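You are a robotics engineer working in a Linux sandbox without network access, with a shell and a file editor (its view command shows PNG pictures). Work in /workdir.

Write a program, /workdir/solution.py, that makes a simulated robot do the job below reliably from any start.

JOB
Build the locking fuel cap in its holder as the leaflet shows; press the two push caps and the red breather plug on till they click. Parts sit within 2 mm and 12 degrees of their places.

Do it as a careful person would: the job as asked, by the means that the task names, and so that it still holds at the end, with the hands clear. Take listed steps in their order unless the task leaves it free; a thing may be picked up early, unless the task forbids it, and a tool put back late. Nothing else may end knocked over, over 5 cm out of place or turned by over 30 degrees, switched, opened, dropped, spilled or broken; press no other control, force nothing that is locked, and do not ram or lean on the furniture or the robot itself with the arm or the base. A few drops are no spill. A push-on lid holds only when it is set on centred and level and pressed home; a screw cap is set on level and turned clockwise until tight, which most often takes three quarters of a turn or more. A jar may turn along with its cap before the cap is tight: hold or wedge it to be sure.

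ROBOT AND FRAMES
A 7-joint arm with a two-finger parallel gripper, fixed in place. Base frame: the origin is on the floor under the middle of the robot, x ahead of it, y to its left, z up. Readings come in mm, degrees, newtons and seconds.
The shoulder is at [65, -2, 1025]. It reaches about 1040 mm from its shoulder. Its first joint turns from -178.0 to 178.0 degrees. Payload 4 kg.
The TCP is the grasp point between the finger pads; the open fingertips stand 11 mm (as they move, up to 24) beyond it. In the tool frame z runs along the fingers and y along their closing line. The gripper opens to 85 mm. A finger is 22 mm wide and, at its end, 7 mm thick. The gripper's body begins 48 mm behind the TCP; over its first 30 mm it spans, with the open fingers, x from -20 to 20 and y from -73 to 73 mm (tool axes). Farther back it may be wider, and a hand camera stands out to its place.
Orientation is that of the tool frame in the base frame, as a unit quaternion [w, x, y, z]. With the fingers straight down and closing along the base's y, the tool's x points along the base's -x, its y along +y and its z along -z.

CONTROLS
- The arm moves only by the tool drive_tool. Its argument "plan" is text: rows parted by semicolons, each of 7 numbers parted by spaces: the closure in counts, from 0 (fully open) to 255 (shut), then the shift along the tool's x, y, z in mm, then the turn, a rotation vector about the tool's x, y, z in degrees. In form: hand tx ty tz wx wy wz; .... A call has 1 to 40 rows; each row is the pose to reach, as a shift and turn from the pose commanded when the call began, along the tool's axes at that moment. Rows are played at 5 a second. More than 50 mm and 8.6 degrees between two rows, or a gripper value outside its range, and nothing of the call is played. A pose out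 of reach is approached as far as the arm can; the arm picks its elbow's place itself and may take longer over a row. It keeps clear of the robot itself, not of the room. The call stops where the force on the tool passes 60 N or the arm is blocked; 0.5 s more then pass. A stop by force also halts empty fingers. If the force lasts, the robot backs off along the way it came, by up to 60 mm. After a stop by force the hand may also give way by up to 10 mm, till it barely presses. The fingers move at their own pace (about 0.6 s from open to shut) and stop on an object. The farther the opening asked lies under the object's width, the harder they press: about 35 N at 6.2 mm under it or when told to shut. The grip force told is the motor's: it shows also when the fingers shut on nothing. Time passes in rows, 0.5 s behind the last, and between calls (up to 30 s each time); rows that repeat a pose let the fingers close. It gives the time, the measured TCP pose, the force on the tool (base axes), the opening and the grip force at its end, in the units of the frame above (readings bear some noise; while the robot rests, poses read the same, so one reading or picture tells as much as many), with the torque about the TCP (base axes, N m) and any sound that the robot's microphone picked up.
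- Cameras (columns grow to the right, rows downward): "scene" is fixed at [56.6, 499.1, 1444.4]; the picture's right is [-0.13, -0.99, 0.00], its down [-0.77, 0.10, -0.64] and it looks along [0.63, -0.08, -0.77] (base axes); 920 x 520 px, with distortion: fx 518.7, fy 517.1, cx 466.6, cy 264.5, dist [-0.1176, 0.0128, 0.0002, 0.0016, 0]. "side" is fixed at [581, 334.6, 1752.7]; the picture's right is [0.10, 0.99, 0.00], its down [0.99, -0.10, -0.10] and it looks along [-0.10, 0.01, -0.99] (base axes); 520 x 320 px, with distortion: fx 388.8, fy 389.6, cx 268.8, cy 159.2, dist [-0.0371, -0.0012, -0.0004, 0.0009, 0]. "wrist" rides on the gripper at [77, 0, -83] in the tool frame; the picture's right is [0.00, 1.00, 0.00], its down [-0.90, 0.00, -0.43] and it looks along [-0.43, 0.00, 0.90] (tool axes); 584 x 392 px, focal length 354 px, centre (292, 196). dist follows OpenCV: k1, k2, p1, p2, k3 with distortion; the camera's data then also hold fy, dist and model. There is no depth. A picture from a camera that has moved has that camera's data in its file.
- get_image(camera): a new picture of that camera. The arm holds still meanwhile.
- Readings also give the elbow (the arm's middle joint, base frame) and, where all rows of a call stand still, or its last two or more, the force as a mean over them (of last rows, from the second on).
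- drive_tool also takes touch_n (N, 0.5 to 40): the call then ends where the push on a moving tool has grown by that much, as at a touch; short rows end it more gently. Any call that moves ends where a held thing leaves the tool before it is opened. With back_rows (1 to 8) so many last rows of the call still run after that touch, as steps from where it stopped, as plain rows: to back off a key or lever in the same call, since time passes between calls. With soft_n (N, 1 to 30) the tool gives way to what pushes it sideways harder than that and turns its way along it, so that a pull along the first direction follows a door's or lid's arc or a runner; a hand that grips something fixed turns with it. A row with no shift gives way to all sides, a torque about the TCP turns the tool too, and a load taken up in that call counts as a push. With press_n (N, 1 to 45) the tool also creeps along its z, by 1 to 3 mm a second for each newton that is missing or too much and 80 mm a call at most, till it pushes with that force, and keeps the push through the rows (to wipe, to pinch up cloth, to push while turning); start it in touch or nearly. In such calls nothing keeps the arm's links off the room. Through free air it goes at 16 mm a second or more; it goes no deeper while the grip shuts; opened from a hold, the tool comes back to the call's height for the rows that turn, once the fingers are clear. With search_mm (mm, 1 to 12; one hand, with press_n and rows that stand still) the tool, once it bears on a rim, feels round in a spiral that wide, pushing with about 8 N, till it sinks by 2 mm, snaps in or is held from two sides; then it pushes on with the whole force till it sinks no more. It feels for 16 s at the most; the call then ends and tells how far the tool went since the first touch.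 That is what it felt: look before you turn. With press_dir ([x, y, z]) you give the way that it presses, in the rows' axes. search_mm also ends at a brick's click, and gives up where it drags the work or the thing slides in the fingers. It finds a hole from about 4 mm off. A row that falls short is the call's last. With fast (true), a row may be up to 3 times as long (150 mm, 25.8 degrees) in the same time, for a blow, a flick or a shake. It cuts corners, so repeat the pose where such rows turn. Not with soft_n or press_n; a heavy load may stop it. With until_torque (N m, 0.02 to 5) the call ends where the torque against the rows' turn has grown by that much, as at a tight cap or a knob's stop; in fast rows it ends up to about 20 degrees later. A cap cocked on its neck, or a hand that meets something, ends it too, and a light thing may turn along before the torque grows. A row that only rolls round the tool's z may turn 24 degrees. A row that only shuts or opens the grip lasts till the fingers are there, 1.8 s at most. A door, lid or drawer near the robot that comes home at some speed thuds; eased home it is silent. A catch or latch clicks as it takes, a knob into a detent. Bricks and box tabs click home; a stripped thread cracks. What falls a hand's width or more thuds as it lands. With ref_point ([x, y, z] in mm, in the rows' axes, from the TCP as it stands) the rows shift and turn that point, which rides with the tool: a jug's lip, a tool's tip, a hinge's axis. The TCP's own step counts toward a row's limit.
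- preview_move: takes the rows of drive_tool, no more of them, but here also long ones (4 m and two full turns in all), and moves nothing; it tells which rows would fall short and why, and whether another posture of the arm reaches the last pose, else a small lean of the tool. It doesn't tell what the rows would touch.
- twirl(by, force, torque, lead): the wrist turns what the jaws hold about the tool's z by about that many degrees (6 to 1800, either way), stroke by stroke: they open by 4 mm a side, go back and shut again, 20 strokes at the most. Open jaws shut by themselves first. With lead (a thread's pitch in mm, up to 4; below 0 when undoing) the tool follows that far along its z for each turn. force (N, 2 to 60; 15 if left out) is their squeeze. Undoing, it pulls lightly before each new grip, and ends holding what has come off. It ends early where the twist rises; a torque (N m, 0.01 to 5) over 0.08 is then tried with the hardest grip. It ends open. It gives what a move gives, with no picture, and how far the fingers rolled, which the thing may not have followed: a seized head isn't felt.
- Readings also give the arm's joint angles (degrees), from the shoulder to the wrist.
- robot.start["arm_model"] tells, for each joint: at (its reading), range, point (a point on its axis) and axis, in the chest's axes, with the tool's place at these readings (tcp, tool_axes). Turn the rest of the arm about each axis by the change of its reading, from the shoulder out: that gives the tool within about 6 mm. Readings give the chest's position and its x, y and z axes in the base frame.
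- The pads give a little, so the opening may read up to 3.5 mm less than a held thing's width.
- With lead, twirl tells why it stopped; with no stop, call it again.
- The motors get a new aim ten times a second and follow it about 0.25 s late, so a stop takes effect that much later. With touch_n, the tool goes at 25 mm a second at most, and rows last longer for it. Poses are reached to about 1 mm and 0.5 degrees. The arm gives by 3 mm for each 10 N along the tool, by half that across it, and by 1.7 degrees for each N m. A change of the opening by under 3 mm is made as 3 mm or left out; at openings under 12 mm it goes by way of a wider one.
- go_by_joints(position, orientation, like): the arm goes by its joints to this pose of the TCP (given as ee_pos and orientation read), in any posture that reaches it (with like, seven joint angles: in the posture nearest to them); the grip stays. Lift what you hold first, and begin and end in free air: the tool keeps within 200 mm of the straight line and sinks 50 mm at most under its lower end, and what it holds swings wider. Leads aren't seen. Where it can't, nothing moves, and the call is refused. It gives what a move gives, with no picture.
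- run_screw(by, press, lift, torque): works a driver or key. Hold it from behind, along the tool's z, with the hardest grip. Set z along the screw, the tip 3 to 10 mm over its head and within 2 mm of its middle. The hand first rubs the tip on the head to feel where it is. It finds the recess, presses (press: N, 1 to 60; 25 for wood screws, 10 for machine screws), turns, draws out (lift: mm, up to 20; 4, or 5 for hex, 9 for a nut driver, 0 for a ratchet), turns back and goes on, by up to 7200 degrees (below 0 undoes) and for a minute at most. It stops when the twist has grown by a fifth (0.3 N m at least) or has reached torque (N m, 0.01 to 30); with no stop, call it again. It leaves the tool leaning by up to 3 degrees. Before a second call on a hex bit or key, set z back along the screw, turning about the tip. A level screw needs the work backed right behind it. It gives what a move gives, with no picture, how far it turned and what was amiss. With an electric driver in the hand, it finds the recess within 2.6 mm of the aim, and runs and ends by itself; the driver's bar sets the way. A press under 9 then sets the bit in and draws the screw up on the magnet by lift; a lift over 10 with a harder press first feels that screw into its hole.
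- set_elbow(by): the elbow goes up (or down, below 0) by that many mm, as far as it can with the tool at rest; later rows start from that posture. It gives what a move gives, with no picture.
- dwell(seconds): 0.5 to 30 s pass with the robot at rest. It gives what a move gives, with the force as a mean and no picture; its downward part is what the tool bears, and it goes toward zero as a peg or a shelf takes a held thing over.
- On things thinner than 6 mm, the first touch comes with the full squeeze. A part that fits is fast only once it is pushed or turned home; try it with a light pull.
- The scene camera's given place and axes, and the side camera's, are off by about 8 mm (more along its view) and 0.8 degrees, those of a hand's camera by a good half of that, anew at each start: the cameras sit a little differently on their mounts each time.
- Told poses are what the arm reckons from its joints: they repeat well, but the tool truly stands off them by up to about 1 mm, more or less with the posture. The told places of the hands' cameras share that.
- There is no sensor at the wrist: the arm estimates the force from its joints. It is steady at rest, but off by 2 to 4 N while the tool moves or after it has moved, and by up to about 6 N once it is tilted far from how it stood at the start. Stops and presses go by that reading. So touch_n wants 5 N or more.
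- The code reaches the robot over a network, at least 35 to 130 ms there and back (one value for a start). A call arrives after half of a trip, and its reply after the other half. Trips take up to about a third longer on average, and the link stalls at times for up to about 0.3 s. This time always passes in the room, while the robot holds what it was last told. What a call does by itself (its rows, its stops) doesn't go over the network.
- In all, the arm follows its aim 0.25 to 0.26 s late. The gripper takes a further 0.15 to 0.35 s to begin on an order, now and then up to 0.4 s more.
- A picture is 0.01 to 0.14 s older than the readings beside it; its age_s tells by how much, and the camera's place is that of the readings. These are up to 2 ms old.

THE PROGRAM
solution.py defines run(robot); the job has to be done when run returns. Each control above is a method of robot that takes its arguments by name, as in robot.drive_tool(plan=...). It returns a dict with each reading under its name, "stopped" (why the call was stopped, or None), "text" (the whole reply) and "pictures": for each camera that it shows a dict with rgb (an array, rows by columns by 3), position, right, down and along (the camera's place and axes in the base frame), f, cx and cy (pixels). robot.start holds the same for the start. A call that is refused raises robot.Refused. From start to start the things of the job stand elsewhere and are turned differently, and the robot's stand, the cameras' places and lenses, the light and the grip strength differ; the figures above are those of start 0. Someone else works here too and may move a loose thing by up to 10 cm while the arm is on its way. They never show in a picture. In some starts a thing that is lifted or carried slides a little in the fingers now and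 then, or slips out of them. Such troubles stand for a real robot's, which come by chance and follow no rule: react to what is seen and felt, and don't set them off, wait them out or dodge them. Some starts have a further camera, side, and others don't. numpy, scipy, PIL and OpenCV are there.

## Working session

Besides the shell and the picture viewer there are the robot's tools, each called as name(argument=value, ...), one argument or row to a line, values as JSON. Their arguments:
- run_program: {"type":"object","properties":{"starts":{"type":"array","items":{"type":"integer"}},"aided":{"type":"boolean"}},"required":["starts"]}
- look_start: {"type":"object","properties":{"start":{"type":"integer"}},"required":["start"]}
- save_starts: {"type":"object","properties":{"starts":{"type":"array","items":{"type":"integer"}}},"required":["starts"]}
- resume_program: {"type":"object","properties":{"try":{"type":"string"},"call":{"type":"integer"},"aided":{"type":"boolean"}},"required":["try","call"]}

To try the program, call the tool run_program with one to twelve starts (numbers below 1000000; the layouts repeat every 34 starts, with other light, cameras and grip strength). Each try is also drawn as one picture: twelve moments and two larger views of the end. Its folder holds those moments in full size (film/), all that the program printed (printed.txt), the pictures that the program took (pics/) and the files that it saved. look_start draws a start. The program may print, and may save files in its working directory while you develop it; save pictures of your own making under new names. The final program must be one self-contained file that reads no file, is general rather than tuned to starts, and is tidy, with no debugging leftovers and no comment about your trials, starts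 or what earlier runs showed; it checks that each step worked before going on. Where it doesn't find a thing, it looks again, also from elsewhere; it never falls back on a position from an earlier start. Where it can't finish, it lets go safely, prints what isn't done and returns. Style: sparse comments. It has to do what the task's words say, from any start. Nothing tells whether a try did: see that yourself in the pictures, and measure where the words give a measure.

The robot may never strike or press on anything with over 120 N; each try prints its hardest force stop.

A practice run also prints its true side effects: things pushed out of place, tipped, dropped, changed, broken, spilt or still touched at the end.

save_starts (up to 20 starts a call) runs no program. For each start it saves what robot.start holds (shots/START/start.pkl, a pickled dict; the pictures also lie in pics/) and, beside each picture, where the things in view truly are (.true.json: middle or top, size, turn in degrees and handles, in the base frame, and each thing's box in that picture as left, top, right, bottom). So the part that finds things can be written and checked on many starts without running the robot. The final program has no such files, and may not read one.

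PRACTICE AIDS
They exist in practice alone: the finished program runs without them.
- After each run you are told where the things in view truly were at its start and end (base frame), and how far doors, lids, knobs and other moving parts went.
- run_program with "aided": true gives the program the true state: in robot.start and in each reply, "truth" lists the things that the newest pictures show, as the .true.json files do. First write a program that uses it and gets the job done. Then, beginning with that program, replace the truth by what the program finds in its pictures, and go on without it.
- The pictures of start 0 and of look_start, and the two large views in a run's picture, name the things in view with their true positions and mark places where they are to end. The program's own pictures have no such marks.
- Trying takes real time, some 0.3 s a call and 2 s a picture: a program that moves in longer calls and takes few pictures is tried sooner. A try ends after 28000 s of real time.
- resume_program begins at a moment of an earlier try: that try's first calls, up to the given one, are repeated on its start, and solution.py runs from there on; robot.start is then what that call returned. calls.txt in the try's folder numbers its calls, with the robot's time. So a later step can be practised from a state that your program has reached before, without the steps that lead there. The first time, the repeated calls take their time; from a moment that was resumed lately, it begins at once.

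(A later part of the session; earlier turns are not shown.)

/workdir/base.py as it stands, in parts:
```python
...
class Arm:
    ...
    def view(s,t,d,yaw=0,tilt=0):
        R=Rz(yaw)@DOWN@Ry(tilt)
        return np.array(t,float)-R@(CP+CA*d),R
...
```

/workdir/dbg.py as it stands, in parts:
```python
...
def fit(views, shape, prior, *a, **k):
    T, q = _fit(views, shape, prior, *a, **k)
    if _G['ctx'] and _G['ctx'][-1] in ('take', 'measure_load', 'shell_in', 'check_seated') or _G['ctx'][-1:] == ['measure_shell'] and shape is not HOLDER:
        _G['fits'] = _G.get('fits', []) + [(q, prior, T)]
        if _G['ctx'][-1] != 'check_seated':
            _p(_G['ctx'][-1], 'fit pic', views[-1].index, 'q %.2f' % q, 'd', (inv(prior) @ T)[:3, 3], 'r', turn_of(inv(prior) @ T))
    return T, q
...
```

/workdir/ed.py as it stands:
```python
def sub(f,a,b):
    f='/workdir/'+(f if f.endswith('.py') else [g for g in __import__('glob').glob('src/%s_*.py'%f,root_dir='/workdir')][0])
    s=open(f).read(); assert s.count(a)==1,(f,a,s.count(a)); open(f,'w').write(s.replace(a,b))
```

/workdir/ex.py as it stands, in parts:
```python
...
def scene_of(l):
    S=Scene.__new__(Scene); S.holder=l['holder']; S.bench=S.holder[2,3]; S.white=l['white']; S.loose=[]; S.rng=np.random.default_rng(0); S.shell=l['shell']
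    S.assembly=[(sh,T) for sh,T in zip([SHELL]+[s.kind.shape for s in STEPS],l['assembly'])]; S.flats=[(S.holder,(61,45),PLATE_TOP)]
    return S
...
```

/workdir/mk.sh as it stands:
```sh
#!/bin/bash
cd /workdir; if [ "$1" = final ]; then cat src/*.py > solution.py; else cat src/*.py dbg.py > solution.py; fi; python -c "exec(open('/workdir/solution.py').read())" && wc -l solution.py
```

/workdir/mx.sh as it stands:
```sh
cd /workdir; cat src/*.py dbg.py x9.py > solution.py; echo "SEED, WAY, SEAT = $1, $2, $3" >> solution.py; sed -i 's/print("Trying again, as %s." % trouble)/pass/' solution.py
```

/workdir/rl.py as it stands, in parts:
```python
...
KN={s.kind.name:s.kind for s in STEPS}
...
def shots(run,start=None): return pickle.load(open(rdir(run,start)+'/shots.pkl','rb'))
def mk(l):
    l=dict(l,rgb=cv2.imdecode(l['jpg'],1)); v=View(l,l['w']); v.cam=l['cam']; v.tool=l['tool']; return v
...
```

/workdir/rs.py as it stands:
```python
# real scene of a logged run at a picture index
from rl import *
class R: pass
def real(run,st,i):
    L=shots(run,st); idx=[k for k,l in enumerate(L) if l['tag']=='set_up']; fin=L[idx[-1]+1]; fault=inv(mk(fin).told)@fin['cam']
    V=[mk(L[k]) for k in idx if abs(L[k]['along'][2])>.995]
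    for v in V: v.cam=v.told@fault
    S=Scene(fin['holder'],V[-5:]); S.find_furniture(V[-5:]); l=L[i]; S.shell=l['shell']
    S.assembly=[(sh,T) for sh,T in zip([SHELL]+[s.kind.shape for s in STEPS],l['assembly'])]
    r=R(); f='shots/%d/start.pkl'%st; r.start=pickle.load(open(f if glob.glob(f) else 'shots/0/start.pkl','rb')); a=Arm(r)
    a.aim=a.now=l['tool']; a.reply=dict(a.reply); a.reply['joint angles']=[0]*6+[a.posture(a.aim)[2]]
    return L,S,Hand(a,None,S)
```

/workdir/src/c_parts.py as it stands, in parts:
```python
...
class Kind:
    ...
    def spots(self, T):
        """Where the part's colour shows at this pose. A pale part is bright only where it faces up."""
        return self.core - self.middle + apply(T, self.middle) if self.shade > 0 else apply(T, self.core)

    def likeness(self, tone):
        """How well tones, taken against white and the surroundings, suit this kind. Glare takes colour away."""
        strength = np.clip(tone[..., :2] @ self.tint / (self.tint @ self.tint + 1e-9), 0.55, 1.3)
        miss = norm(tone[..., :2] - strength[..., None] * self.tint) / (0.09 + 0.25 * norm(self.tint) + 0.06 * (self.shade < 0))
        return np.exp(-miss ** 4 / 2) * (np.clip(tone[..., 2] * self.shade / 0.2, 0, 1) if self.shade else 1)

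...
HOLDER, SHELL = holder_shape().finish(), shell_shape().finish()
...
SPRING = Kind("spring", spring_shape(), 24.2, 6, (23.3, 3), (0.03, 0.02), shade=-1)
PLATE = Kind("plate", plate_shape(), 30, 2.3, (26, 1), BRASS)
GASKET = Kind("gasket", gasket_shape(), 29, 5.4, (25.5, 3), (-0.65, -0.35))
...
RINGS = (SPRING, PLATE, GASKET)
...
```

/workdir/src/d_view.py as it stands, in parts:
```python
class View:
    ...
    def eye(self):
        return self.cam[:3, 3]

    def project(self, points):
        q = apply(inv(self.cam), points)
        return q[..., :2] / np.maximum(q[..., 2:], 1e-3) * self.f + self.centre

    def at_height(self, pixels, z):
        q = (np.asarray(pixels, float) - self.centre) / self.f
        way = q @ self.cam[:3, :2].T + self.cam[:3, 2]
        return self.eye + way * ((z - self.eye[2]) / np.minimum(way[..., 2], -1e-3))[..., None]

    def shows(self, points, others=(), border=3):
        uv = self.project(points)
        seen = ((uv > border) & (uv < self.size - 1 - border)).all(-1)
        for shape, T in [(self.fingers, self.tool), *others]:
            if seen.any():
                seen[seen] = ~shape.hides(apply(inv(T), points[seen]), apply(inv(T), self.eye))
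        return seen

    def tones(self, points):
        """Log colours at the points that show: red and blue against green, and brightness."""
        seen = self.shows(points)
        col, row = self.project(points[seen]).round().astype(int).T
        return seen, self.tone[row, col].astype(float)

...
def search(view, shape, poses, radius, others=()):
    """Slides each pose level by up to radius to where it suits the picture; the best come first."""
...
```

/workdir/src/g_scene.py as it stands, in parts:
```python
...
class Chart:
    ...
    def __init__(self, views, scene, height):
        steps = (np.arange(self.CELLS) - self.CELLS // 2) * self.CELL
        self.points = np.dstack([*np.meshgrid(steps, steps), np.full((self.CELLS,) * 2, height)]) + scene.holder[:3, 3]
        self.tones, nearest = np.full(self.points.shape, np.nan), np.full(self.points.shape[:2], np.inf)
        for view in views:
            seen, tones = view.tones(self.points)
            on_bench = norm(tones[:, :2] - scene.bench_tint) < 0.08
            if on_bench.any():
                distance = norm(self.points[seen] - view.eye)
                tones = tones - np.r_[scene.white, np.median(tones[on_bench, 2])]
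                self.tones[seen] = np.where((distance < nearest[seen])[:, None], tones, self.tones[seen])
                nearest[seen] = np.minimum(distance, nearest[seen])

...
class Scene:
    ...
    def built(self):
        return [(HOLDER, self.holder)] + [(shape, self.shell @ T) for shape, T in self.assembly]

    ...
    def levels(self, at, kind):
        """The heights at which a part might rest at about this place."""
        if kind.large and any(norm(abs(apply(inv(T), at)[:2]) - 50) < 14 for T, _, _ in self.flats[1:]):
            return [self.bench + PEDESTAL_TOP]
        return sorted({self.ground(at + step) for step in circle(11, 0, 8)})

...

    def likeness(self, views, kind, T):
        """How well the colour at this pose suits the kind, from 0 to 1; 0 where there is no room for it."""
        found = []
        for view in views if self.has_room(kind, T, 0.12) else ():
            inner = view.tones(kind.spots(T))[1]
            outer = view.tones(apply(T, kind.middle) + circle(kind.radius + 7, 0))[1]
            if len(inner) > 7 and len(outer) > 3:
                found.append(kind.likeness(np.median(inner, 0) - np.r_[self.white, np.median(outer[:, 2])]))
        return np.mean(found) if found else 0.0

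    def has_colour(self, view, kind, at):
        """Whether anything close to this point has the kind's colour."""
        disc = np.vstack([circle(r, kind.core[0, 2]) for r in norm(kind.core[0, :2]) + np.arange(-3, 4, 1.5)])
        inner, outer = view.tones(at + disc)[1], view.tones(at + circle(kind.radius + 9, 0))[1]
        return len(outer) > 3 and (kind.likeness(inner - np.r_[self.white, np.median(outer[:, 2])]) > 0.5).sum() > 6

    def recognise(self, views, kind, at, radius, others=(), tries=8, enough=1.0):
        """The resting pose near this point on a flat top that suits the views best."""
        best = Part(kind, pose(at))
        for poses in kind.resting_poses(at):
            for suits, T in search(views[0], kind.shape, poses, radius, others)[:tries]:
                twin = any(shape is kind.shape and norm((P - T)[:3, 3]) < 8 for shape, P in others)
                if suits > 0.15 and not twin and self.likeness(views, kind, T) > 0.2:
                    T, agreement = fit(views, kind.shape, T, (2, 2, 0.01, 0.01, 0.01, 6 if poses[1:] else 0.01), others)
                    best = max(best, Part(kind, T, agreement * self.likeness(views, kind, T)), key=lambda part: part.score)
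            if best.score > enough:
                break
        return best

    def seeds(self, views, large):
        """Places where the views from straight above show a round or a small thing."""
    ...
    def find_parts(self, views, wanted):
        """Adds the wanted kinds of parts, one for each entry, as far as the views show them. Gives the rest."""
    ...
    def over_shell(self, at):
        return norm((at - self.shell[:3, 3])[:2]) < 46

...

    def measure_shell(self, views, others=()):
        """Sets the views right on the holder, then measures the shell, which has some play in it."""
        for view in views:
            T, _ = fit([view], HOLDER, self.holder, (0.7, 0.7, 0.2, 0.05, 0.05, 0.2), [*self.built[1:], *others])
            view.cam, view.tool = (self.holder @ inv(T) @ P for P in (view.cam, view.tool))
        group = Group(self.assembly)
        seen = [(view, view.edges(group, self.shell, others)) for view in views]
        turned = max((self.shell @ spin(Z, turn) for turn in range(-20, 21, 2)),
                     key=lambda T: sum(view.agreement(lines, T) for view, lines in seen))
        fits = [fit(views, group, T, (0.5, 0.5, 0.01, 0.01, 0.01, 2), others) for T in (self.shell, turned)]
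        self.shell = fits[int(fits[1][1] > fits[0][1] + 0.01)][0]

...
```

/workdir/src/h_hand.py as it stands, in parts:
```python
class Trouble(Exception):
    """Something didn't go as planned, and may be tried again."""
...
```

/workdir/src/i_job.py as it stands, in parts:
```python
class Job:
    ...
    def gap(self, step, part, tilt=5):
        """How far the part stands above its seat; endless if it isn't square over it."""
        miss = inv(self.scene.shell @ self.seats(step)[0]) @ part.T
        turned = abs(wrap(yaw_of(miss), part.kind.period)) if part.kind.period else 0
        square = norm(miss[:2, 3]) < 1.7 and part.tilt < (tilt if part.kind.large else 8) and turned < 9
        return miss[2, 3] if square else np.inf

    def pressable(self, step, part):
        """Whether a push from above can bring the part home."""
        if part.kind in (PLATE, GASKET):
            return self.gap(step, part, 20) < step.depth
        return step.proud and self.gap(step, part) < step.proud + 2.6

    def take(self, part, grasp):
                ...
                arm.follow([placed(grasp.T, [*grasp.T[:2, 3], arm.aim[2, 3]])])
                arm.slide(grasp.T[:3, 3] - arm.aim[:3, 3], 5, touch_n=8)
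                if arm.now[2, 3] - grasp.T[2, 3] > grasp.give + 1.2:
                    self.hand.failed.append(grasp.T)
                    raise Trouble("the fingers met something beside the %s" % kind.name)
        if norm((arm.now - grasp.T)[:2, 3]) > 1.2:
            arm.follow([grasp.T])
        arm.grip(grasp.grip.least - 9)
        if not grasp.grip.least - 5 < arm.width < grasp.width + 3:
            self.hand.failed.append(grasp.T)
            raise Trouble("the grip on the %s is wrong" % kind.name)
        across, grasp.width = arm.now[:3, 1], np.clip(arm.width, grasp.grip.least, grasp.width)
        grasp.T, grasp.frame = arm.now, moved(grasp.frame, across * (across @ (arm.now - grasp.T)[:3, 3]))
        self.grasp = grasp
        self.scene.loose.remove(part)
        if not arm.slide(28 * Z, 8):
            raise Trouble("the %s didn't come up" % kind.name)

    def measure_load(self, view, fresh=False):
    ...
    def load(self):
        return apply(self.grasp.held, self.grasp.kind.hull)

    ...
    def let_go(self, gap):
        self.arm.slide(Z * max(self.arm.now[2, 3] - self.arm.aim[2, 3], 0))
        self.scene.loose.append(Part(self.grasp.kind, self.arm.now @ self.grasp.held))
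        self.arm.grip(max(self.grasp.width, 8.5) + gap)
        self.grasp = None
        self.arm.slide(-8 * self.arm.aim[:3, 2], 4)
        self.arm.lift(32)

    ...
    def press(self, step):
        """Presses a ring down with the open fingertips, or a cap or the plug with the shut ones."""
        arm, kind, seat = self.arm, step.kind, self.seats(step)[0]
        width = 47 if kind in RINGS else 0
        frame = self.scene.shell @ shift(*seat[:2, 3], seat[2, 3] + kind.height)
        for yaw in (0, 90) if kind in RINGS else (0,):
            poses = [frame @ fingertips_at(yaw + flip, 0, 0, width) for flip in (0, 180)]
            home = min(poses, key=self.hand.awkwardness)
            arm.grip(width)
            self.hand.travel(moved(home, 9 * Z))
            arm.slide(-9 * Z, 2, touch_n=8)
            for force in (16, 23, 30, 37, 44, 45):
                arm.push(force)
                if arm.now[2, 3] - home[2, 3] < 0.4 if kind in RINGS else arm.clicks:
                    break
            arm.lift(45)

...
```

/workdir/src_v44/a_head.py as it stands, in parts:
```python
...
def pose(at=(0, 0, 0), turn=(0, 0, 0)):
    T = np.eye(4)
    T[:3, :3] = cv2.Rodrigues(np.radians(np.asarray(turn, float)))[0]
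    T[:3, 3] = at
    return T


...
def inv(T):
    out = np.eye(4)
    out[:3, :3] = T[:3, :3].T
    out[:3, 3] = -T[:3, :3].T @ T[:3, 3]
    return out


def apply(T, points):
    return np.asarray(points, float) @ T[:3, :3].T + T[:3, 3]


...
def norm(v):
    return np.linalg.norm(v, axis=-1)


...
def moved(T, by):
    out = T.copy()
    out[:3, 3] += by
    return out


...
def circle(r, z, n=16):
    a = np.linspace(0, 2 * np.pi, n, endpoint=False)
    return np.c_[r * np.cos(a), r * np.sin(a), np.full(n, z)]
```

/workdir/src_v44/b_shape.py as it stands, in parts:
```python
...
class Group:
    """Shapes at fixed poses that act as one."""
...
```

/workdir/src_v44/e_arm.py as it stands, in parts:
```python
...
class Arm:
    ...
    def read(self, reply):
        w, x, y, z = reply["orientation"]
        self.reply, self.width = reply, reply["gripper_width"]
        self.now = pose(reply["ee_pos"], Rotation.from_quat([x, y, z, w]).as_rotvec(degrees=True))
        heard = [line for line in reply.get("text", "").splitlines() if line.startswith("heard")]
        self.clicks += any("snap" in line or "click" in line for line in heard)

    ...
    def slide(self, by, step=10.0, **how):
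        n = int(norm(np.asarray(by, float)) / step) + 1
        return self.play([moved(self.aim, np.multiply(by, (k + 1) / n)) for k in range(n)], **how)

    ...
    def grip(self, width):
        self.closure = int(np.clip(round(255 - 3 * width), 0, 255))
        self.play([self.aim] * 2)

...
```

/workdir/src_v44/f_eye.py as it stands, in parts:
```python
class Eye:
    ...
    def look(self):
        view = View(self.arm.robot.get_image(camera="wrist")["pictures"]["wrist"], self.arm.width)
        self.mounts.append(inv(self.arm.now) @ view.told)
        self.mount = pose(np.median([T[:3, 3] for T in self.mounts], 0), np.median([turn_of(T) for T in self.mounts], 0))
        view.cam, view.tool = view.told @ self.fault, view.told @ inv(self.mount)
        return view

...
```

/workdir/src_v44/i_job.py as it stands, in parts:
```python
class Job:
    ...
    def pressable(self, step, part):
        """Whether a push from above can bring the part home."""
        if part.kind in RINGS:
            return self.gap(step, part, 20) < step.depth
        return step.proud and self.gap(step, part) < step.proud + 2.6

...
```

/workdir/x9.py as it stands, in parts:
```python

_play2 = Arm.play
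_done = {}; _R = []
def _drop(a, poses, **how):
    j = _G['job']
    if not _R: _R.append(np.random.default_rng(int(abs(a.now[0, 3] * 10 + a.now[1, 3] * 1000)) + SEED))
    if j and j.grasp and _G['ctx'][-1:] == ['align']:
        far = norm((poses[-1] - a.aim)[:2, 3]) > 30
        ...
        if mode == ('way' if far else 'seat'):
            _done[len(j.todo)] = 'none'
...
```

View /workdir/pics/a.png

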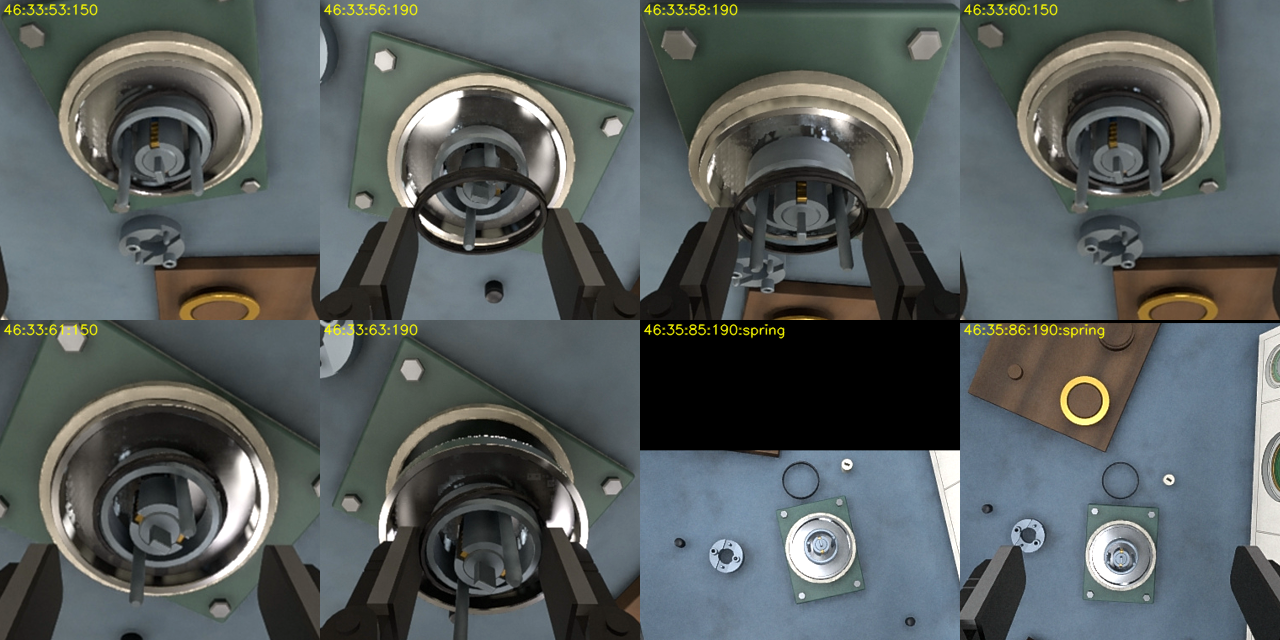

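```bash
cd /workdir && export OMP_NUM_THREADS=1 OPENBLAS_NUM_THREADS=1 && cat > t.py <<'E'
from rs import *
L,S,H=real('46','35',85)
V=[mk(L[i]) for i in (85,86)]
t=[t for t in L[86]['truth'] if 'spring' in t['name']][0]; c=np.array(t['centre'])
print(c,S.white,S.bench_tint)
sd=S.seeds(V,True); print([ (s-c).round() for s in sd])
at=min(sd,key=lambda s:norm(s-c))
near = sorted((view for view in V if view.shows(at + circle(12, 0)).all()), key=lambda view: norm(view.eye - at))[:2]
for z in S.levels(at,PLATE):
    place = near[0].at_height(near[0].project(at), z + 8) - 8 * Z
    print(z,S.has_colour(near[0],SPRING,place)); p=S.recognise(near,SPRING,place,8,tries=2); print(p.score,p.middle-c)
T=pose(np.r_[c[:2],S.bench]); T,q=fit(V,SPRING.shape,search(V[0],SPRING.shape,[T],8)[0][1],(2,2,.01,.01,.01,.01)); print(q,S.likeness(V,SPRING,T))
for v in V:
    inner=v.tones(SPRING.spots(T))[1]; outer = v.tones(apply(T, SPRING.middle) + circle(SPRING.radius + 7, 0))[1]
    print(np.median(inner,0)-np.r_[S.white,np.median(outer[:,2])], np.median(outer,0)[:2]-S.white)
E
timeout 200 python t.py
```

```text
Traceback (most recent call last):
  File "/workdir/t.py", line 2, in <module>
    L,S,H=real('46','35',85)
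          ~~~~^^^^^^^^^^^^^^
  File "/workdir/rs.py", line 10, in real
    r=R(); f='shots/%d/start.pkl'%st; r.start=pickle.load(open(f if glob.glob(f) else 'shots/0/start.pkl','rb')); a=Arm(r)
             ~~~~~~~~~~~~~~~~~~~~^~~
TypeError: %d format: a real number is required, not str
```

```bash
cd /workdir && export OMP_NUM_THREADS=1 OPENBLAS_NUM_THREADS=1 && sed -i "s/'shots\/%d\/start.pkl'%st/'shots\/%s\/start.pkl'%st/" rs.py && timeout 200 python t.py
```

```text
[451. 457. 743.] [ 0.01 -0.04] [-0.16  0.13]
[array([ 0., -1.,  5.]), array([-102.,   32.,   17.]), array([ 224., -217.,   17.]), array([ -26., -135.,    5.])]
739.8631041645592 False
0.0 [ 0.27 -0.91 -0.14]
0.9432794670089806 0.05959230123776042
[-0.15  0.18 -0.8 ] [-0.17  0.17]
[-0.16  0.19 -0.56] [-0.16  0.17]
```

```bash
cd /workdir && cat > t.py <<'E'
import glob,collections,numpy as np
W=collections.defaultdict(list)
for d in sorted(glob.glob('runs/*_start*')):
    if int(d[5:8])<33: continue
    try: L=open(d+'/log.txt').read().split('\n')
    except: continue
    rel=False
    for l in L:
        t=l[11:].strip()
        if t.startswith('advance'): k=t.split()[-1]; rel=False
        if t.startswith('relocate'): rel=True
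        if t.startswith('take -> w'): W[k,rel].append(float(t.split()[3]))
for k,v in sorted(W.items()): v=np.sort(v); print(k,len(v),v[:5],np.median(v),v[-4:])
E
python t.py; cat src/a_head.py src/b_shape.py
```

```text
('barrel', False) 65 [6.7 6.7 6.7 6.7 6.7] 7.1 [7.3 7.3 7.3 7.3]
('barrel', True) 20 [13.5 13.6 13.7 13.9 13.9] 14.25 [17.7 30.  30.  30.3]
('body', False) 53 [41.5 41.5 41.5 41.6 41.6] 42.0 [42.2 42.2 42.2 42.2]
('body', True) 6 [14.1 41.1 41.7 42.  42. ] 41.85 [41.7 42.  42.  42.3]
('cam', False) 42 [13.1 13.1 13.1 13.1 13.2] 13.2 [13.3 13.3 13.3 13.3]
('cam', True) 33 [ 9.9  9.9 13.2 13.2 13.2] 13.3 [13.3 13.3 13.3 13.3]
('cap', False) 75 [11.1 11.1 11.1 11.1 11.1] 11.6 [12.1 12.1 12.1 12.2]
('cap', True) 35 [11.1 11.1 11.1 11.1 11.1] 11.2 [12.  12.  12.1 13.2]
('cover', False) 43 [41.5 41.5 41.6 41.6 41.6] 41.9 [42.  42.2 42.2 42.2]
('gasket', False) 51 [9.1 9.2 9.4 9.4 9.5] 9.7 [10.1 10.1 10.1 10.1]
('latch', False) 89 [13.9 13.9 13.9 13.9 13.9] 14.0 [14.1 14.1 14.1 14.1]
('latch', True) 38 [13.9 13.9 13.9 13.9 14.1] 14.1 [14.1 14.5 19.5 19.5]
('plate', False) 59 [59.1 59.1 59.1 59.1 59.1] 59.6 [60.1 60.1 60.1 60.1]
('plug', False) 36 [13.5 13.5 13.5 13.6 13.7] 14.0 [14.1 14.1 14.1 14.1]
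('plug', True) 18 [11.9 13.4 13.5 13.5 13.6] 13.8 [14.  14.1 14.1 15.5]
('spring', False) 68 [45.2 47.9 48.  48.  48. ] 48.7 [49. 49. 49. 49.]
"""Builds the locking fuel cap in its holder.

Parts are found and measured by fitting edge models to pictures of the hand camera, which is
calibrated on the holder. Lengths are in mm, angles in degrees, poses are 4 x 4 matrices.
"""
import copy
import functools
import itertools

import cv2
import numpy as np
from scipy.optimize import least_squares
from scipy.spatial.distance import cdist
from scipy.spatial.transform import Rotation

X, Y, Z = np.eye(3)


def pose(at=(0, 0, 0), turn=(0, 0, 0)):
    T = np.eye(4)
    T[:3, :3] = cv2.Rodrigues(np.radians(np.asarray(turn, float)))[0]
    T[:3, 3] = at
    return T


def shift(x=0.0, y=0.0, z=0.0):
    return pose((x, y, z))


def spin(axis, angle):
    return pose(turn=axis * angle)


def inv(T):
    out = np.eye(4)
    out[:3, :3] = T[:3, :3].T
    out[:3, 3] = -T[:3, :3].T @ T[:3, 3]
    return out


def apply(T, points):
    return np.asarray(points, float) @ T[:3, :3].T + T[:3, 3]


def turn_of(T):
    return Rotation.from_matrix(T[:3, :3]).as_rotvec(degrees=True)


def yaw_of(T):
    return np.degrees(np.arctan2(T[1, 0] - T[0, 1], T[0, 0] + T[1, 1]))


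def heading(v):
    return np.degrees(np.arctan2(v[1], v[0]))


def norm(v):
    return np.linalg.norm(v, axis=-1)


def wrap(angle, period=360.0):
    return (angle + period / 2) % period - period / 2


def angle_between(a, b):
    return np.degrees(np.arccos(np.clip(a @ b / (norm(a) * norm(b)), -1, 1)))


def moved(T, by):
    out = T.copy()
    out[:3, 3] += by
    return out


def placed(T, at):
    out = T.copy()
    out[:3, 3] = at
    return out


def circle(r, z, n=16):
    a = np.linspace(0, 2 * np.pi, n, endpoint=False)
    return np.c_[r * np.cos(a), r * np.sin(a), np.full(n, z)]


class Shape:
    """A solid of cones and blocks, added or cut in order, with the edges that a picture can show."""

    def __init__(self, step=1.0):
        self.step = step
        self.solids, self.lumps, self.walls, self.lines, self.soft = [], [], [], [], []

    def ring(self, r, z, at=(0, 0), soft=False):
        """A round edge; a soft one shows only where it forms the outline."""
        a = np.linspace(0, 2 * np.pi, max(12, int(2 * np.pi * r / self.step)), endpoint=False)
        c, s = np.cos(a), np.sin(a)
        (self.soft if soft else self.lines).append(np.c_[at[0] + r * c, at[1] + r * s, z + 0 * a, -s, c, 0 * a])
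        return self

    def line(self, a, b):
        a, b = np.array(a, float), np.array(b, float)
        n = max(2, int(norm(b - a) / self.step))
        t = (np.arange(n)[:, None] + 0.5) / n
        self.lines.append(np.c_[a + (b - a) * t, np.tile((b - a) / norm(b - a), (n, 1))])
        return self

    def cone(self, r, z0, z1, at=(0, 0), top=None, cut=False, rims=(0, 1)):
        top = r if top is None else top
        slope = (top - r) / (z1 - z0)

        def holds(p):
            z = p[..., 2]
            inside = (p[..., 0] - at[0]) ** 2 + (p[..., 1] - at[1]) ** 2 < (r + slope * (z - z0)) ** 2
            return inside & (z >= z0) & (z <= z1)
        self.solids.append((holds, cut))
        for k in rims:
            self.ring((r, top)[k], (z0, z1)[k], at)
        n = round(np.hypot(z1 - z0, top - r) / self.step)
        if not cut:
            self.lumps.append(circle(max(r, top), z1, 24) + (*at, 0))
            self.walls += [(*at, z0 + h, r + slope * h, slope) for h in (np.arange(n) + 0.5) / max(n, 1) * (z1 - z0)]
        return self

    def lathe(self, profile, cut=False):
        """A smooth round solid; the profile is (r, z) from the bottom up."""
        for (r, z), (top, height) in zip(profile, profile[1:]):
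            self.cone(r, z, height, top=top, cut=cut, rims=()).ring(top, height, soft=True)
        return self.ring(*profile[0], soft=True)

    def prism(self, outline, y0, y1, cut=False, edges=True):
        """The convex outline, (x, z) counter-clockwise, drawn out along y."""
        sides = list(zip(outline, outline[1:] + outline[:1]))

        def holds(p):
            inside = (p[..., 1] >= y0) & (p[..., 1] <= y1)
            for a, b in sides:
                inside &= (b[0] - a[0]) * (p[..., 2] - a[1]) >= (b[1] - a[1]) * (p[..., 0] - a[0])
            return inside
        self.solids.append((holds, cut))
        if not cut:
            self.lumps.append([(x, y, z) for x, z in outline for y in (y0, y1)])
        for a, b in sides if edges else ():
            self.line((a[0], y0, a[1]), (a[0], y1, a[1]))
            for y in (y0, y1):
                self.line((a[0], y, a[1]), (b[0], y, b[1]))
        return self

    def block(self, xs, ys, zs, **how):
        return self.prism([(xs[0], zs[0]), (xs[1], zs[0]), (xs[1], zs[1]), (xs[0], zs[1])], *ys, **how)

    def holds(self, points):
        inside = np.zeros(points.shape[:-1], bool)
        for holds, cut in self.solids:
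            inside = inside & ~holds(points) if cut else inside | holds(points)
        return inside

    def finish(self):
        """Keeps the lines that are real creases."""
        lines, self.soft = (np.vstack([np.zeros((0, 6)), *found]) for found in (self.lines, self.soft))
        u = np.cross(lines[:, 3:], [0.31, 0.17, 0.93])
        u /= norm(u)[:, None]
        a = np.linspace(0, 2 * np.pi, 48, endpoint=False)[:, None, None]
        share = self.holds(lines[:, :3] + 0.15 * (np.cos(a) * u + np.sin(a) * np.cross(lines[:, 3:], u))).mean(0)
        bounds = np.vstack([lines, self.soft])[:, :3]
        self.low, self.high = bounds.min(0) - 1, bounds.max(0) + 1
        lines = lines[(abs(share - 0.5) > 0.06) & (abs(share - 0.5) < 0.45)]
        self.lines = lines[np.sort(np.unique(lines[:, :3].round(1), axis=0, return_index=True)[1])]
        self.walls = np.array(self.walls).reshape(-1, 5)
        self.points = np.vstack([self.lines[::2], self.soft[::4]])[:, :3]
        return self

    def hides(self, points, eye):
        """Whether the solid stands between the points and the eye, both in its own frame."""
        way = eye - points
        way = np.where(abs(way) < 1e-6, 1e-6, way) / norm(way)[:, None]
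        a, b = (self.low - points) / way, (self.high - points) / way
        near, far = np.maximum(np.minimum(a, b).max(1), 0.6), np.maximum(a, b).min(1)
        hidden = far > near
        if hidden.any():
            t = near[hidden, None] + (far - near)[hidden, None] * np.linspace(0, 1, 30) ** 1.5
            hidden[hidden] = self.holds(points[hidden, None] + way[hidden, None] * t[..., None]).any(1)
        return hidden

    def edges(self, eye):
        """Points and directions of the creases and outlines that show from the eye."""
        x, y, z, r, slope = self.walls.T
        c = (r + slope * (eye[2] - z)) / np.maximum(np.hypot(eye[0] - x, eye[1] - y), 1e-6)
        way = (eye - self.soft[:, :3]) / norm(eye - self.soft[:, :3])[:, None] / 4
        found = [self.lines, self.soft[~self.holds(self.soft[:, :3] + way) & ~self.holds(self.soft[:, :3] - way)]]
        for side in (-1, 1):
            a = np.arctan2(eye[1] - y, eye[0] - x) + side * np.arccos(np.clip(c, -1, 1))
            out = np.c_[np.cos(a), np.sin(a), 0 * a]
            rim = np.c_[x, y, z] + out * r[:, None]
            real = (abs(c) < 1) & self.holds(rim - 0.1 * out) & ~self.holds(rim + 0.1 * out)
            found.append(np.c_[rim, out * slope[:, None] + Z][real])
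        found = np.vstack(found)
        return found[~self.hides(found[:, :3], eye)]


class Group:
    """Shapes at fixed poses that act as one."""

    def __init__(self, items):
        self.items = items

    def hides(self, points, eye, but=None):
        hidden = np.zeros(len(points), bool)
        for k, (shape, T) in enumerate(self.items):
            if k != but:
                hidden |= shape.hides(apply(inv(T), points), apply(inv(T), eye))
        return hidden

    def edges(self, eye):
        found = [np.zeros((0, 6))]
        for k, (shape, T) in enumerate(self.items):
            lines = shape.edges(apply(inv(T), eye))
            lines = np.c_[apply(T, lines[:, :3]), lines[:, 3:] @ T[:3, :3].T]
            found.append(lines[~self.hides(lines[:, :3], eye, but=k)])
        return np.vstack(found)
```

```bash
cd /workdir && export OMP_NUM_THREADS=1 OPENBLAS_NUM_THREADS=1 && cat > t.py <<'E'
from rs import *
from ex import scene_of
from multiprocessing import Pool
def one(d):
    L=pickle.load(open(d+'/shots.pkl','rb')); out=[]
    idx=[i for i,l in enumerate(L) if l['tag'].endswith('align') and l['held'] is not None][1::3]
    for i in idx:
        l=L[i]; v=mk(l); S=scene_of(l); k=KN[l['kind']]; o=[(k.shape,v.tool@l['held'])]
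        T,_=fit([v],HOLDER,S.holder,(0.7,0.7,0.2,0.05,0.05,0.2),[*S.built[1:],*o]); rest=T@inv(S.holder)@S.shell; G=Group(S.assembly); r=[]
        for z in (0,-4,-7):
            P=moved(rest,Z*z); F,q=fit([v],G,P,(.5,.5,.01,.01,.01,2),o); r+=[q,norm((F-T)[:2,3])]
        out.append((d[5:],i,l['kind'],r))
    return out
if __name__=='__main__':
    with Pool(2) as P: R=sum(P.map(one,sorted(glob.glob('runs/04[456]_*')),1),[])
    A=np.array([r[3] for r in R]); print(len(A)); print(np.percentile(A,[0,2,10,50,90,98,100],0).round(2))
    for r in sorted(R,key=lambda r:r[3][0])[:6]: print(r[:3],np.round(r[3],2))
E
timeout 500 python t.py
```

```text
136
[[0.57 0.04 0.32 0.03 0.32 0.03]
 [0.63 0.06 0.36 0.06 0.33 0.06]
 [0.68 0.13 0.42 0.13 0.37 0.23]
 [0.74 0.37 0.53 0.35 0.49 0.44]
 [0.78 0.58 0.61 0.82 0.55 0.65]
 [0.8  0.81 0.65 1.04 0.59 0.81]
 [0.81 0.99 0.7  1.18 0.6  1.02]]
('045_start28', 63, 'body') [0.57 0.51 0.5  0.87 0.45 0.58]
('046_start33', 57, 'spring') [0.6  0.43 0.38 0.14 0.36 0.31]
('045_start28', 66, 'body') [0.6  0.49 0.52 0.35 0.5  0.27]
('046_start26', 66, 'plate') [0.65 0.37 0.4  0.42 0.35 0.38]
('046_start20', 57, 'spring') [0.66 0.24 0.39 0.21 0.36 0.22]
('044_start25', 37, 'plate') [0.67 0.45 0.48 1.04 0.46 0.51]
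```

```bash
cd /workdir && export OMP_NUM_THREADS=1 OPENBLAS_NUM_THREADS=1 && cat > t2.py <<'E'
from ed import sub
sub('g','''        for view in views:
            T, _ = fit([view], HOLDER, self.holder, (0.7, 0.7, 0.2, 0.05, 0.05, 0.2), [*self.built[1:], *others])
            view.cam, view.tool = (self.holder @ inv(T) @ P for P in (view.cam, view.tool))
        group = Group''','''        for view in views:
            self.set_right(view, others)
        group = Group''')
sub('g','''    def measure_shell(self, views, others=()):
        """Sets the views right on the holder, then measures the shell, which has some play in it."""
''','''    def set_right(self, view, others):
        """Corrects the view's pose by the holder in it."""
        T, _ = fit([view], HOLDER, self.holder, (0.7, 0.7, 0.2, 0.05, 0.05, 0.2), [*self.built[1:], *others])
        view.cam, view.tool = (self.holder @ inv(T) @ P for P in (view.cam, view.tool))

    def shell_lifted(self, view, others):
        self.set_right(view, others)
        group = Group(self.assembly)
        fits = [fit([view], group, moved(self.shell, Z * z), (0.5, 0.5, 0.5, 1, 1, 2), others) for z in (0, 4, 8)]
        return any(T[2, 3] > self.shell[2, 3] + 2.5 and agreement > fits[0][1] + 0.03 for T, agreement in fits)

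    def measure_shell(self, views, others=()):
        """Measures the shell, which has some play in the holder."""
''')
sub('g','''                found.append(kind.likeness(np.median(inner, 0) - np.r_[self.white, np.median(outer[:, 2])]))
''','''                found.append(self.suits(kind, np.median(inner, 0), outer))
''')
sub('g','''(kind.likeness(inner - np.r_[self.white, np.median(outer[:, 2])]) > 0.5).sum() > 6''','''(self.suits(kind, inner, outer) > 0.5).sum() > 6''')
sub('g','''    def likeness(self, views, kind, T):''','''    def suits(self, kind, inner, outer):
        """How well the inner tones, among the outer ones, suit the kind. The thin spring takes on the bench's tint."""
        neutrals = [self.white, self.bench_tint] if kind is SPRING else [self.white]
        return np.max([kind.likeness(inner - np.r_[tint, np.median(outer[:, 2])]) for tint in neutrals], 0)

    def likeness(self, views, kind, T):''')
sub('g','for suits, T in search(','for match, T in search(')
sub('g','if suits > 0.15 and','if match > 0.15 and')
sub('i','grasp.grip.least - 5 < arm.width','grasp.grip.least - 2 < arm.width')
sub('i','''        if not arm.slide(28 * Z, 8):
            raise Trouble("the %s didn't come up" % kind.name)
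''','''        self.draw_up()

    def draw_up(self):
        """Lifts the gripped part. Off the shell it goes by stages, and back down if the shell comes along."""
        arm, grasp, kind = self.arm, self.grasp, self.grasp.kind
        stages = 4 if self.scene.over_shell(grasp.frame[:3, 3]) else 1
        for _ in range(stages):
            if not arm.slide(28 / stages * Z, 8):
                raise Trouble("the %s didn't come up" % kind.name)
            if stages > 1 and self.scene.shell_lifted(self.eye.look(), [(kind.shape, arm.now @ grasp.held)]):
                self.hand.failed.append(grasp.T)
                arm.slide(grasp.T[:3, 3] - arm.aim[:3, 3], 2, touch_n=8)
                self.let_go(6)
                raise Trouble("the shell came up with the %s" % kind.name)
''')
sub('i','''        if part.kind in (PLATE, GASKET):
            return self.gap(step, part, 20) < step.depth
''','''        if part.kind in RINGS:
            return self.gap(step, part, 14 if part.kind is SPRING else 20) < min(step.depth, 8)
''')
sub('i','''        width = 47 if kind in RINGS else 0
''','''        width = 45.4 if kind is SPRING else 47 if kind in RINGS else 0
''')
E
python t2.py && ./mk.sh && cat > t.py <<'E'
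from rs import *
from ex import scene_of
from multiprocessing import Pool
def one(d):
    L=pickle.load(open(d+'/shots.pkl','rb')); out=[]
    idx=[i for i,l in enumerate(L) if l['tag'].endswith('align') and l['held'] is not None][1::3]
    for i in idx:
        l=L[i]; S=scene_of(l); k=KN[l['kind']]; r=[]; sh=S.shell
        for z in (0,-3,-5,-7):
            v=mk(l); S.shell=moved(sh,Z*z); r.append(S.shell_lifted(v,[(k.shape,v.tool@l['held'])]))
        out.append((d[5:],i,l['kind'],r))
    return out
if __name__=='__main__':
    with Pool(2) as P: R=sum(P.map(one,sorted(glob.glob('runs/04[456]_*')),1),[])
    A=np.array([r[3] for r in R]); print(len(A),A.sum(0)); print([r[:3] for r in R if r[3][0] or not r[3][3]])
    L,S,H=real('46','35',85); V=[mk(L[i]) for i in (85,86)]; print(S.find_parts(V,[SPRING]),[(p.score,p.middle) for p in S.loose])
E
timeout 500 python t.py
```

```text
1855 solution.py
136 [  0  95 136 136]
[]
[] [(np.float64(0.9435729532486177), array([451.3 , 457.02, 742.86]))]
```

```bash
cd /workdir && cat > t2.py <<'E'
from ed import sub
sub('i','''moved(home, 9 * Z))
            arm.slide(-9 * Z, 2, touch_n=8)''','''moved(home, 16 * Z))
            arm.slide(-16 * Z, 2, touch_n=8)''')
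E
python t2.py && ./mx.sh 5 0.3 0.35 && tail -1 solution.py
```

```text
SEED, WAY, SEAT = 5, 0.3, 0.35
```

run_program(
  starts=[20,33,35,103,109,116],
  aided=true,
)

```text
start 20: the program ran to its end; ended at 1364 s after 612 calls; force stops 0; side effects: none; picture: runs/047_start20/film.png
truly, at the start (base frame, mm): fuel cap barrel middle [458.0, 324.0, 755.0], turned -20.0 degrees; seal spring middle [311.0, 473.0, 763.0], turned -41.0 degrees; seal plate middle [384.0, 410.0, 761.0], turned -41.0 degrees; rubber gasket middle [248.0, 400.0, 762.0], turned -41.0 degrees; latch body middle [471.0, 401.0, 749.0], turned 73.0 degrees; drive cam middle [562.0, 39.0, 757.0], turned -93.0 degrees; brass latch middle [642.0, 51.0, 757.0], turned -43.0 degrees; brass latch middle [678.0, 5.0, 757.0], turned -57.0 degrees; latch cover middle [666.0, 106.0, 761.0], turned -41.0 degrees; push cap middle [817.0, 107.0, 745.0], turned 60.0 degrees; push cap middle [493.0, 129.0, 745.0], turned 18.0 degrees; breather plug middle [740.0, 159.0, 746.0], turned -88.0 degrees; latch board middle [661.0, 30.0, 751.0], turned -51.0 degrees; fuel cap shell middle [522.0, 253.0, 771.0], turned -45.0 degrees
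truly, at the end (base frame, mm): fuel cap barrel middle [522.0, 253.0, 768.0], turned -46.0 degrees; seal spring middle [522.0, 254.0, 756.0], turned 10.0 degrees; seal plate middle [522.0, 253.0, 760.0], turned 14.0 degrees; rubber gasket middle [523.0, 253.0, 764.0], turned -101.0 degrees; latch body middle [502.0, 307.0, 769.0], turned 6.0 degrees; drive cam middle [562.0, 39.0, 757.0], turned -93.0 degrees; brass latch middle [614.0, -32.0, 757.0], turned -50.0 degrees; brass latch middle [678.0, 5.0, 757.0], turned -57.0 degrees; latch cover middle [666.0, 106.0, 761.0], turned -41.0 degrees; push cap middle [817.0, 107.0, 745.0], turned 60.0 degrees; push cap middle [493.0, 129.0, 745.0], turned 18.0 degrees; breather plug middle [740.0, 159.0, 746.0], turned -88.0 degrees; ring board middle [316.0, 405.0, 751.0], turned -41.0 degrees
Stopped, as the body wasn't found. Not fitted: body, cam, latch, latch, cover, cap, cap, plug.

start 33: the program ran to its end; ended at 1353 s after 769 calls; force stops 0; side effects: none; picture: runs/047_start33/film.png
truly, at the start (base frame, mm): fuel cap barrel middle [686.0, -51.0, 755.0], turned 19.0 degrees; seal spring middle [412.0, 460.0, 763.0], turned -57.0 degrees; seal plate middle [464.0, 380.0, 761.0], turned -57.0 degrees; rubber gasket middle [332.0, 408.0, 762.0], turned -57.0 degrees; latch body middle [545.0, 343.0, 749.0], turned -97.0 degrees; drive cam middle [826.0, 4.0, 745.0], turned 167.0 degrees; brass latch middle [714.0, 119.0, 757.0], turned -35.0 degrees; brass latch middle [757.0, 79.0, 757.0], turned -49.0 degrees; latch cover middle [731.0, 177.0, 761.0], turned -33.0 degrees; push cap middle [556.0, 171.0, 745.0], turned -131.0 degrees; push cap middle [686.0, 226.0, 745.0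], turned -154.0 degrees; breather plug middle [562.0, 63.0, 746.0], turned 167.0 degrees; latch board middle [736.0, 101.0, 751.0], turned -43.0 degrees; fuel cap shell middle [593.0, 253.0, 771.0], turned -45.0 degrees
truly, at the end (base frame, mm): fuel cap barrel middle [593.0, 253.0, 768.0], turned 133.0 degrees; seal spring middle [593.0, 253.0, 756.0], turned -125.0 degrees; seal plate middle [593.0, 253.0, 760.0], turned -73.0 degrees; rubber gasket middle [594.0, 254.0, 764.0], turned -43.0 degrees; latch body middle [593.0, 254.0, 776.0], turned 134.0 degrees; drive cam middle [593.0, 253.0, 779.0], turned 135.0 degrees; brass latch middle [580.0, 266.0, 779.0], turned 134.0 degrees; brass latch middle [604.0, 241.0, 779.0], turned -45.0 degrees; latch cover middle [593.0, 253.0, 786.0], turned -46.0 degrees; push cap middle [604.0, 263.0, 792.0], turned -81.0 degrees; push cap middle [582.0, 243.0, 792.0], turned -56.0 degrees; breather plug middle [593.0, 253.0, 790.0], turned -155.0 degrees; fuel cap shell middle [593.0, 253.0, 771.0], turned -46.0 degrees; latch board middle [736.0, 101.0, 751.0], turned -43.0 degrees; leaflet middle [723.0, 491.0, 873.0], turned -60.0 degrees; ring board middle [398.0, 394.0, 751.0], turned -57.0 degrees
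The fuel cap is built.

start 35: the program ran to its end; ended at 1626 s after 932 calls; force stops 0; side effects: none; picture: runs/047_start35/film.png
truly, at the start (base frame, mm): fuel cap barrel middle [614.0, 470.0, 755.0], turned 45.0 degrees; seal spring middle [309.0, 576.0, 763.0], turned -65.0 degrees; seal plate middle [349.0, 489.0, 761.0], turned -65.0 degrees; rubber gasket middle [222.0, 536.0, 762.0], turned -65.0 degrees; latch body middle [426.0, 322.0, 749.0], turned -76.0 degrees; drive cam middle [492.0, 504.0, 745.0], turned 15.0 degrees; brass latch middle [632.0, 198.0, 757.0], turned -64.0 degrees; brass latch middle [650.0, 143.0, 757.0], turned -78.0 degrees; latch cover middle [675.0, 240.0, 761.0], turned -62.0 degrees; push cap middle [364.0, 304.0, 745.0], turned -98.0 degrees; push cap middle [670.0, 379.0, 745.0], turned 169.0 degrees; breather plug middle [630.0, 101.0, 758.0], turned 92.0 degrees; ring board middle [286.0, 513.0, 751.0], turned -65.0 degrees
truly, at the end (base frame, mm): fuel cap barrel middle [522.0, 395.0, 768.0], turned 133.0 degrees; seal spring middle [523.0, 395.0, 756.0], turned -104.0 degrees; seal plate middle [523.0, 395.0, 760.0], turned -119.0 degrees; rubber gasket middle [522.0, 394.0, 764.0], turned -81.0 degrees; latch body middle [522.0, 395.0, 776.0], turned 134.0 degrees; drive cam middle [522.0, 395.0, 779.0], turned -50.0 degrees; brass latch middle [510.0, 407.0, 779.0], turned 134.0 degrees; brass latch middle [534.0, 383.0, 779.0], turned -46.0 degrees; latch cover middle [523.0, 395.0, 786.0], turned 135.0 degrees; push cap middle [512.0, 385.0, 792.0], turned -112.0 degrees; push cap middle [533.0, 405.0, 792.0], turned 142.0 degrees; breather plug middle [523.0, 395.0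, 790.0], turned 134.0 degrees; fuel cap shell middle [522.0, 395.0, 771.0], turned -45.0 degrees; leaflet middle [649.0, 636.0, 873.0], turned -44.0 degrees; latch board middle [642.0, 172.0, 751.0], turned -72.0 degrees; ring board middle [286.0, 513.0, 751.0], turned -65.0 degrees
The fuel cap is built.

start 103: the program ran to its end; ended at 723 s after 262 calls; force stops 0; side effects: none; picture: runs/047_start103/film.png
truly, at the start (base frame, mm): fuel cap barrel middle [614.0, 470.0, 755.0], turned 45.0 degrees; seal spring middle [309.0, 576.0, 763.0], turned -65.0 degrees; seal plate middle [349.0, 489.0, 761.0], turned -65.0 degrees; rubber gasket middle [222.0, 536.0, 762.0], turned -65.0 degrees; latch body middle [426.0, 322.0, 749.0], turned -76.0 degrees; drive cam middle [492.0, 504.0, 745.0], turned 15.0 degrees; brass latch middle [632.0, 198.0, 757.0], turned -64.0 degrees; brass latch middle [650.0, 143.0, 757.0], turned -78.0 degrees; latch cover middle [675.0, 240.0, 761.0], turned -62.0 degrees; push cap middle [364.0, 304.0, 745.0], turned -98.0 degrees; push cap middle [670.0, 379.0, 745.0], turned 169.0 degrees; breather plug middle [630.0, 101.0, 758.0], turned 92.0 degrees; fuel cap shell middle [522.0, 395.0, 771.0], turned -45.0 degrees; ring board middle [286.0, 513.0, 751.0], turned -65.0 degrees
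truly, at the end (base frame, mm): fuel cap barrel middle [516.0, 393.0, 785.0], turned -53.0 degrees; seal spring middle [309.0, 576.0, 763.0], turned -65.0 degrees; seal plate middle [349.0, 489.0, 761.0], turned -65.0 degrees; rubber gasket middle [222.0, 536.0, 762.0], turned -65.0 degrees; latch body middle [426.0, 322.0, 749.0], turned -76.0 degrees; drive cam middle [492.0, 504.0, 745.0], turned 15.0 degrees; brass latch middle [632.0, 198.0, 757.0], turned -64.0 degrees; brass latch middle [650.0, 143.0, 757.0], turned -78.0 degrees; latch cover middle [675.0, 240.0, 761.0], turned -62.0 degrees; push cap middle [364.0, 304.0, 745.0], turned -98.0 degrees; push cap middle [670.0, 379.0, 745.0], turned 169.0 degrees; breather plug middle [630.0, 101.0, 758.0], turned 92.0 degrees; ring board middle [286.0, 513.0, 751.0], turned -65.0 degrees
Stopped, as the barrel wasn't found. Not fitted: barrel, spring, plate, gasket, body, cam, latch, latch, cover, cap, cap, plug.

start 109: the program ran to its end; ended at 1330 s after 685 calls; force stops 0; side effects: none; picture: runs/047_start109/film.png
truly, at the start (base frame, mm): fuel cap barrel middle [675.0, 406.0, 755.0], turned 164.0 degrees; seal spring middle [382.0, 492.0, 763.0], turned -51.0 degrees; seal plate middle [443.0, 418.0, 761.0], turned -51.0 degrees; rubber gasket middle [307.0, 431.0, 762.0], turned -51.0 degrees; latch body middle [534.0, 555.0, 749.0], turned 179.0 degrees; drive cam middle [804.0, -25.0, 745.0], turned 88.0 degrees; brass latch middle [624.0, 126.0, 757.0], turned -28.0 degrees; brass latch middle [671.0, 92.0, 757.0], turned -42.0 degrees; latch cover middle [634.0, 186.0, 761.0], turned -26.0 degrees; push cap middle [549.0, 109.0, 757.0], turned 72.0 degrees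; push cap middle [601.0, 428.0, 745.0], turned -80.0 degrees; breather plug middle [678.0, 264.0, 747.0], turned 20.0 degrees; ring board middle [375.0, 424.0, 751.0], turned -51.0 degrees; fuel cap shell middle [593.0, 324.0, 771.0], turned -45.0 degrees
truly, at the end (base frame, mm): fuel cap barrel middle [593.0, 324.0, 768.0], turned 136.0 degrees; seal spring middle [593.0, 324.0, 756.0], turned -67.0 degrees; seal plate middle [593.0, 325.0, 760.0], turned -3.0 degrees; rubber gasket middle [594.0, 325.0, 764.0], turned -99.0 degrees; latch body middle [593.0, 324.0, 776.0], turned 135.0 degrees; drive cam middle [593.0, 324.0, 779.0], turned 137.0 degrees; brass latch middle [580.0, 336.0, 779.0], turned 136.0 degrees; brass latch middle [605.0, 312.0, 779.0], turned -45.0 degrees; latch cover middle [593.0, 324.0, 786.0], turned -45.0 degrees; push cap middle [603.0, 334.0, 792.0], turned 107.0 degrees; push cap middle [583.0, 314.0, 792.0], turned -80.0 degrees; breather plug middle [593.0, 324.0, 790.0], turned 2.0 degrees; fuel cap shell middle [593.0, 324.0, 771.0], turned -45.0 degrees; latch board middle [648.0, 111.0, 751.0], turned -36.0 degrees; ring board middle [375.0, 424.0, 751.0], turned -51.0 degrees; leaflet middle [863.0, 468.0, 873.0], turned -52.0 degrees
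The fuel cap is built.

start 116: the program ran to its end; ended at 892 s after 555 calls; force stops 0; side effects: none; picture: runs/047_start116/film.png
truly, at the start (base frame, mm): fuel cap barrel middle [340.0, 326.0, 755.0], turned -103.0 degrees; seal spring middle [472.0, 584.0, 763.0], turned -102.0 degrees; seal plate middle [452.0, 490.0, 761.0], turned -102.0 degrees; rubber gasket middle [378.0, 604.0, 762.0], turned -102.0 degrees; latch body middle [607.0, 522.0, 749.0], turned 143.0 degrees; drive cam middle [574.0, 277.0, 745.0], turned 88.0 degrees; brass latch middle [476.0, 123.0, 757.0], turned -82.0 degrees; brass latch middle [476.0, 65.0, 757.0], turned -96.0 degrees; latch cover middle [530.0, 150.0, 761.0], turned -80.0 degrees; push cap middle [676.0, -47.0, 745.0], turned 7.0 degrees; push cap middle [548.0, -45.0, 745.0], turned 5.0 degrees; breather plug middle [610.0, 4.0, 746.0], turned 117.0 degrees; latch board middle [478.0, 95.0, 751.0], turned -90.0 degrees; purple-marked lever middle [463.0, -326.0, 761.0], turned -90.0 degrees; fuel cap shell middle [498.0, 310.0, 771.0], turned -90.0 degrees; black-marked lever middle [405.0, -326.0, 761.0], turned -90.0 degrees
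truly, at the end (base frame, mm): fuel cap barrel middle [498.0, 311.0, 768.0], turned -90.0 degrees; seal spring middle [498.0, 311.0, 756.0], turned -118.0 degrees; seal plate middle [498.0, 310.0, 760.0], turned -118.0 degrees; rubber gasket middle [499.0, 311.0, 765.0], turned -59.0 degrees; latch body middle [498.0, 311.0, 776.0], turned 90.0 degrees; drive cam middle [498.0, 311.0, 779.0], turned 89.0 degrees; brass latch middle [498.0, 294.0, 779.0], turned -90.0 degrees; brass latch middle [498.0, 328.0, 779.0], turned 91.0 degrees; latch cover middle [498.0, 311.0, 786.0], turned -90.0 degrees; push cap middle [484.0, 310.0, 792.0], turned -52.0 degrees; push cap middle [513.0, 311.0, 792.0], turned 15.0 degrees; breather plug middle [498.0, 311.0, 790.0], turned 111.0 degrees; fuel cap shell middle [498.0, 310.0, 771.0], turned -90.0 degrees; latch board middle [478.0, 95.0, 751.0], turned -90.0 degrees; leaflet middle [794.0, 340.0, 873.0], turned -99.0 degrees; ring board middle [415.0, 547.0, 751.0], turned -102.0 degrees
The fuel cap is built.
```

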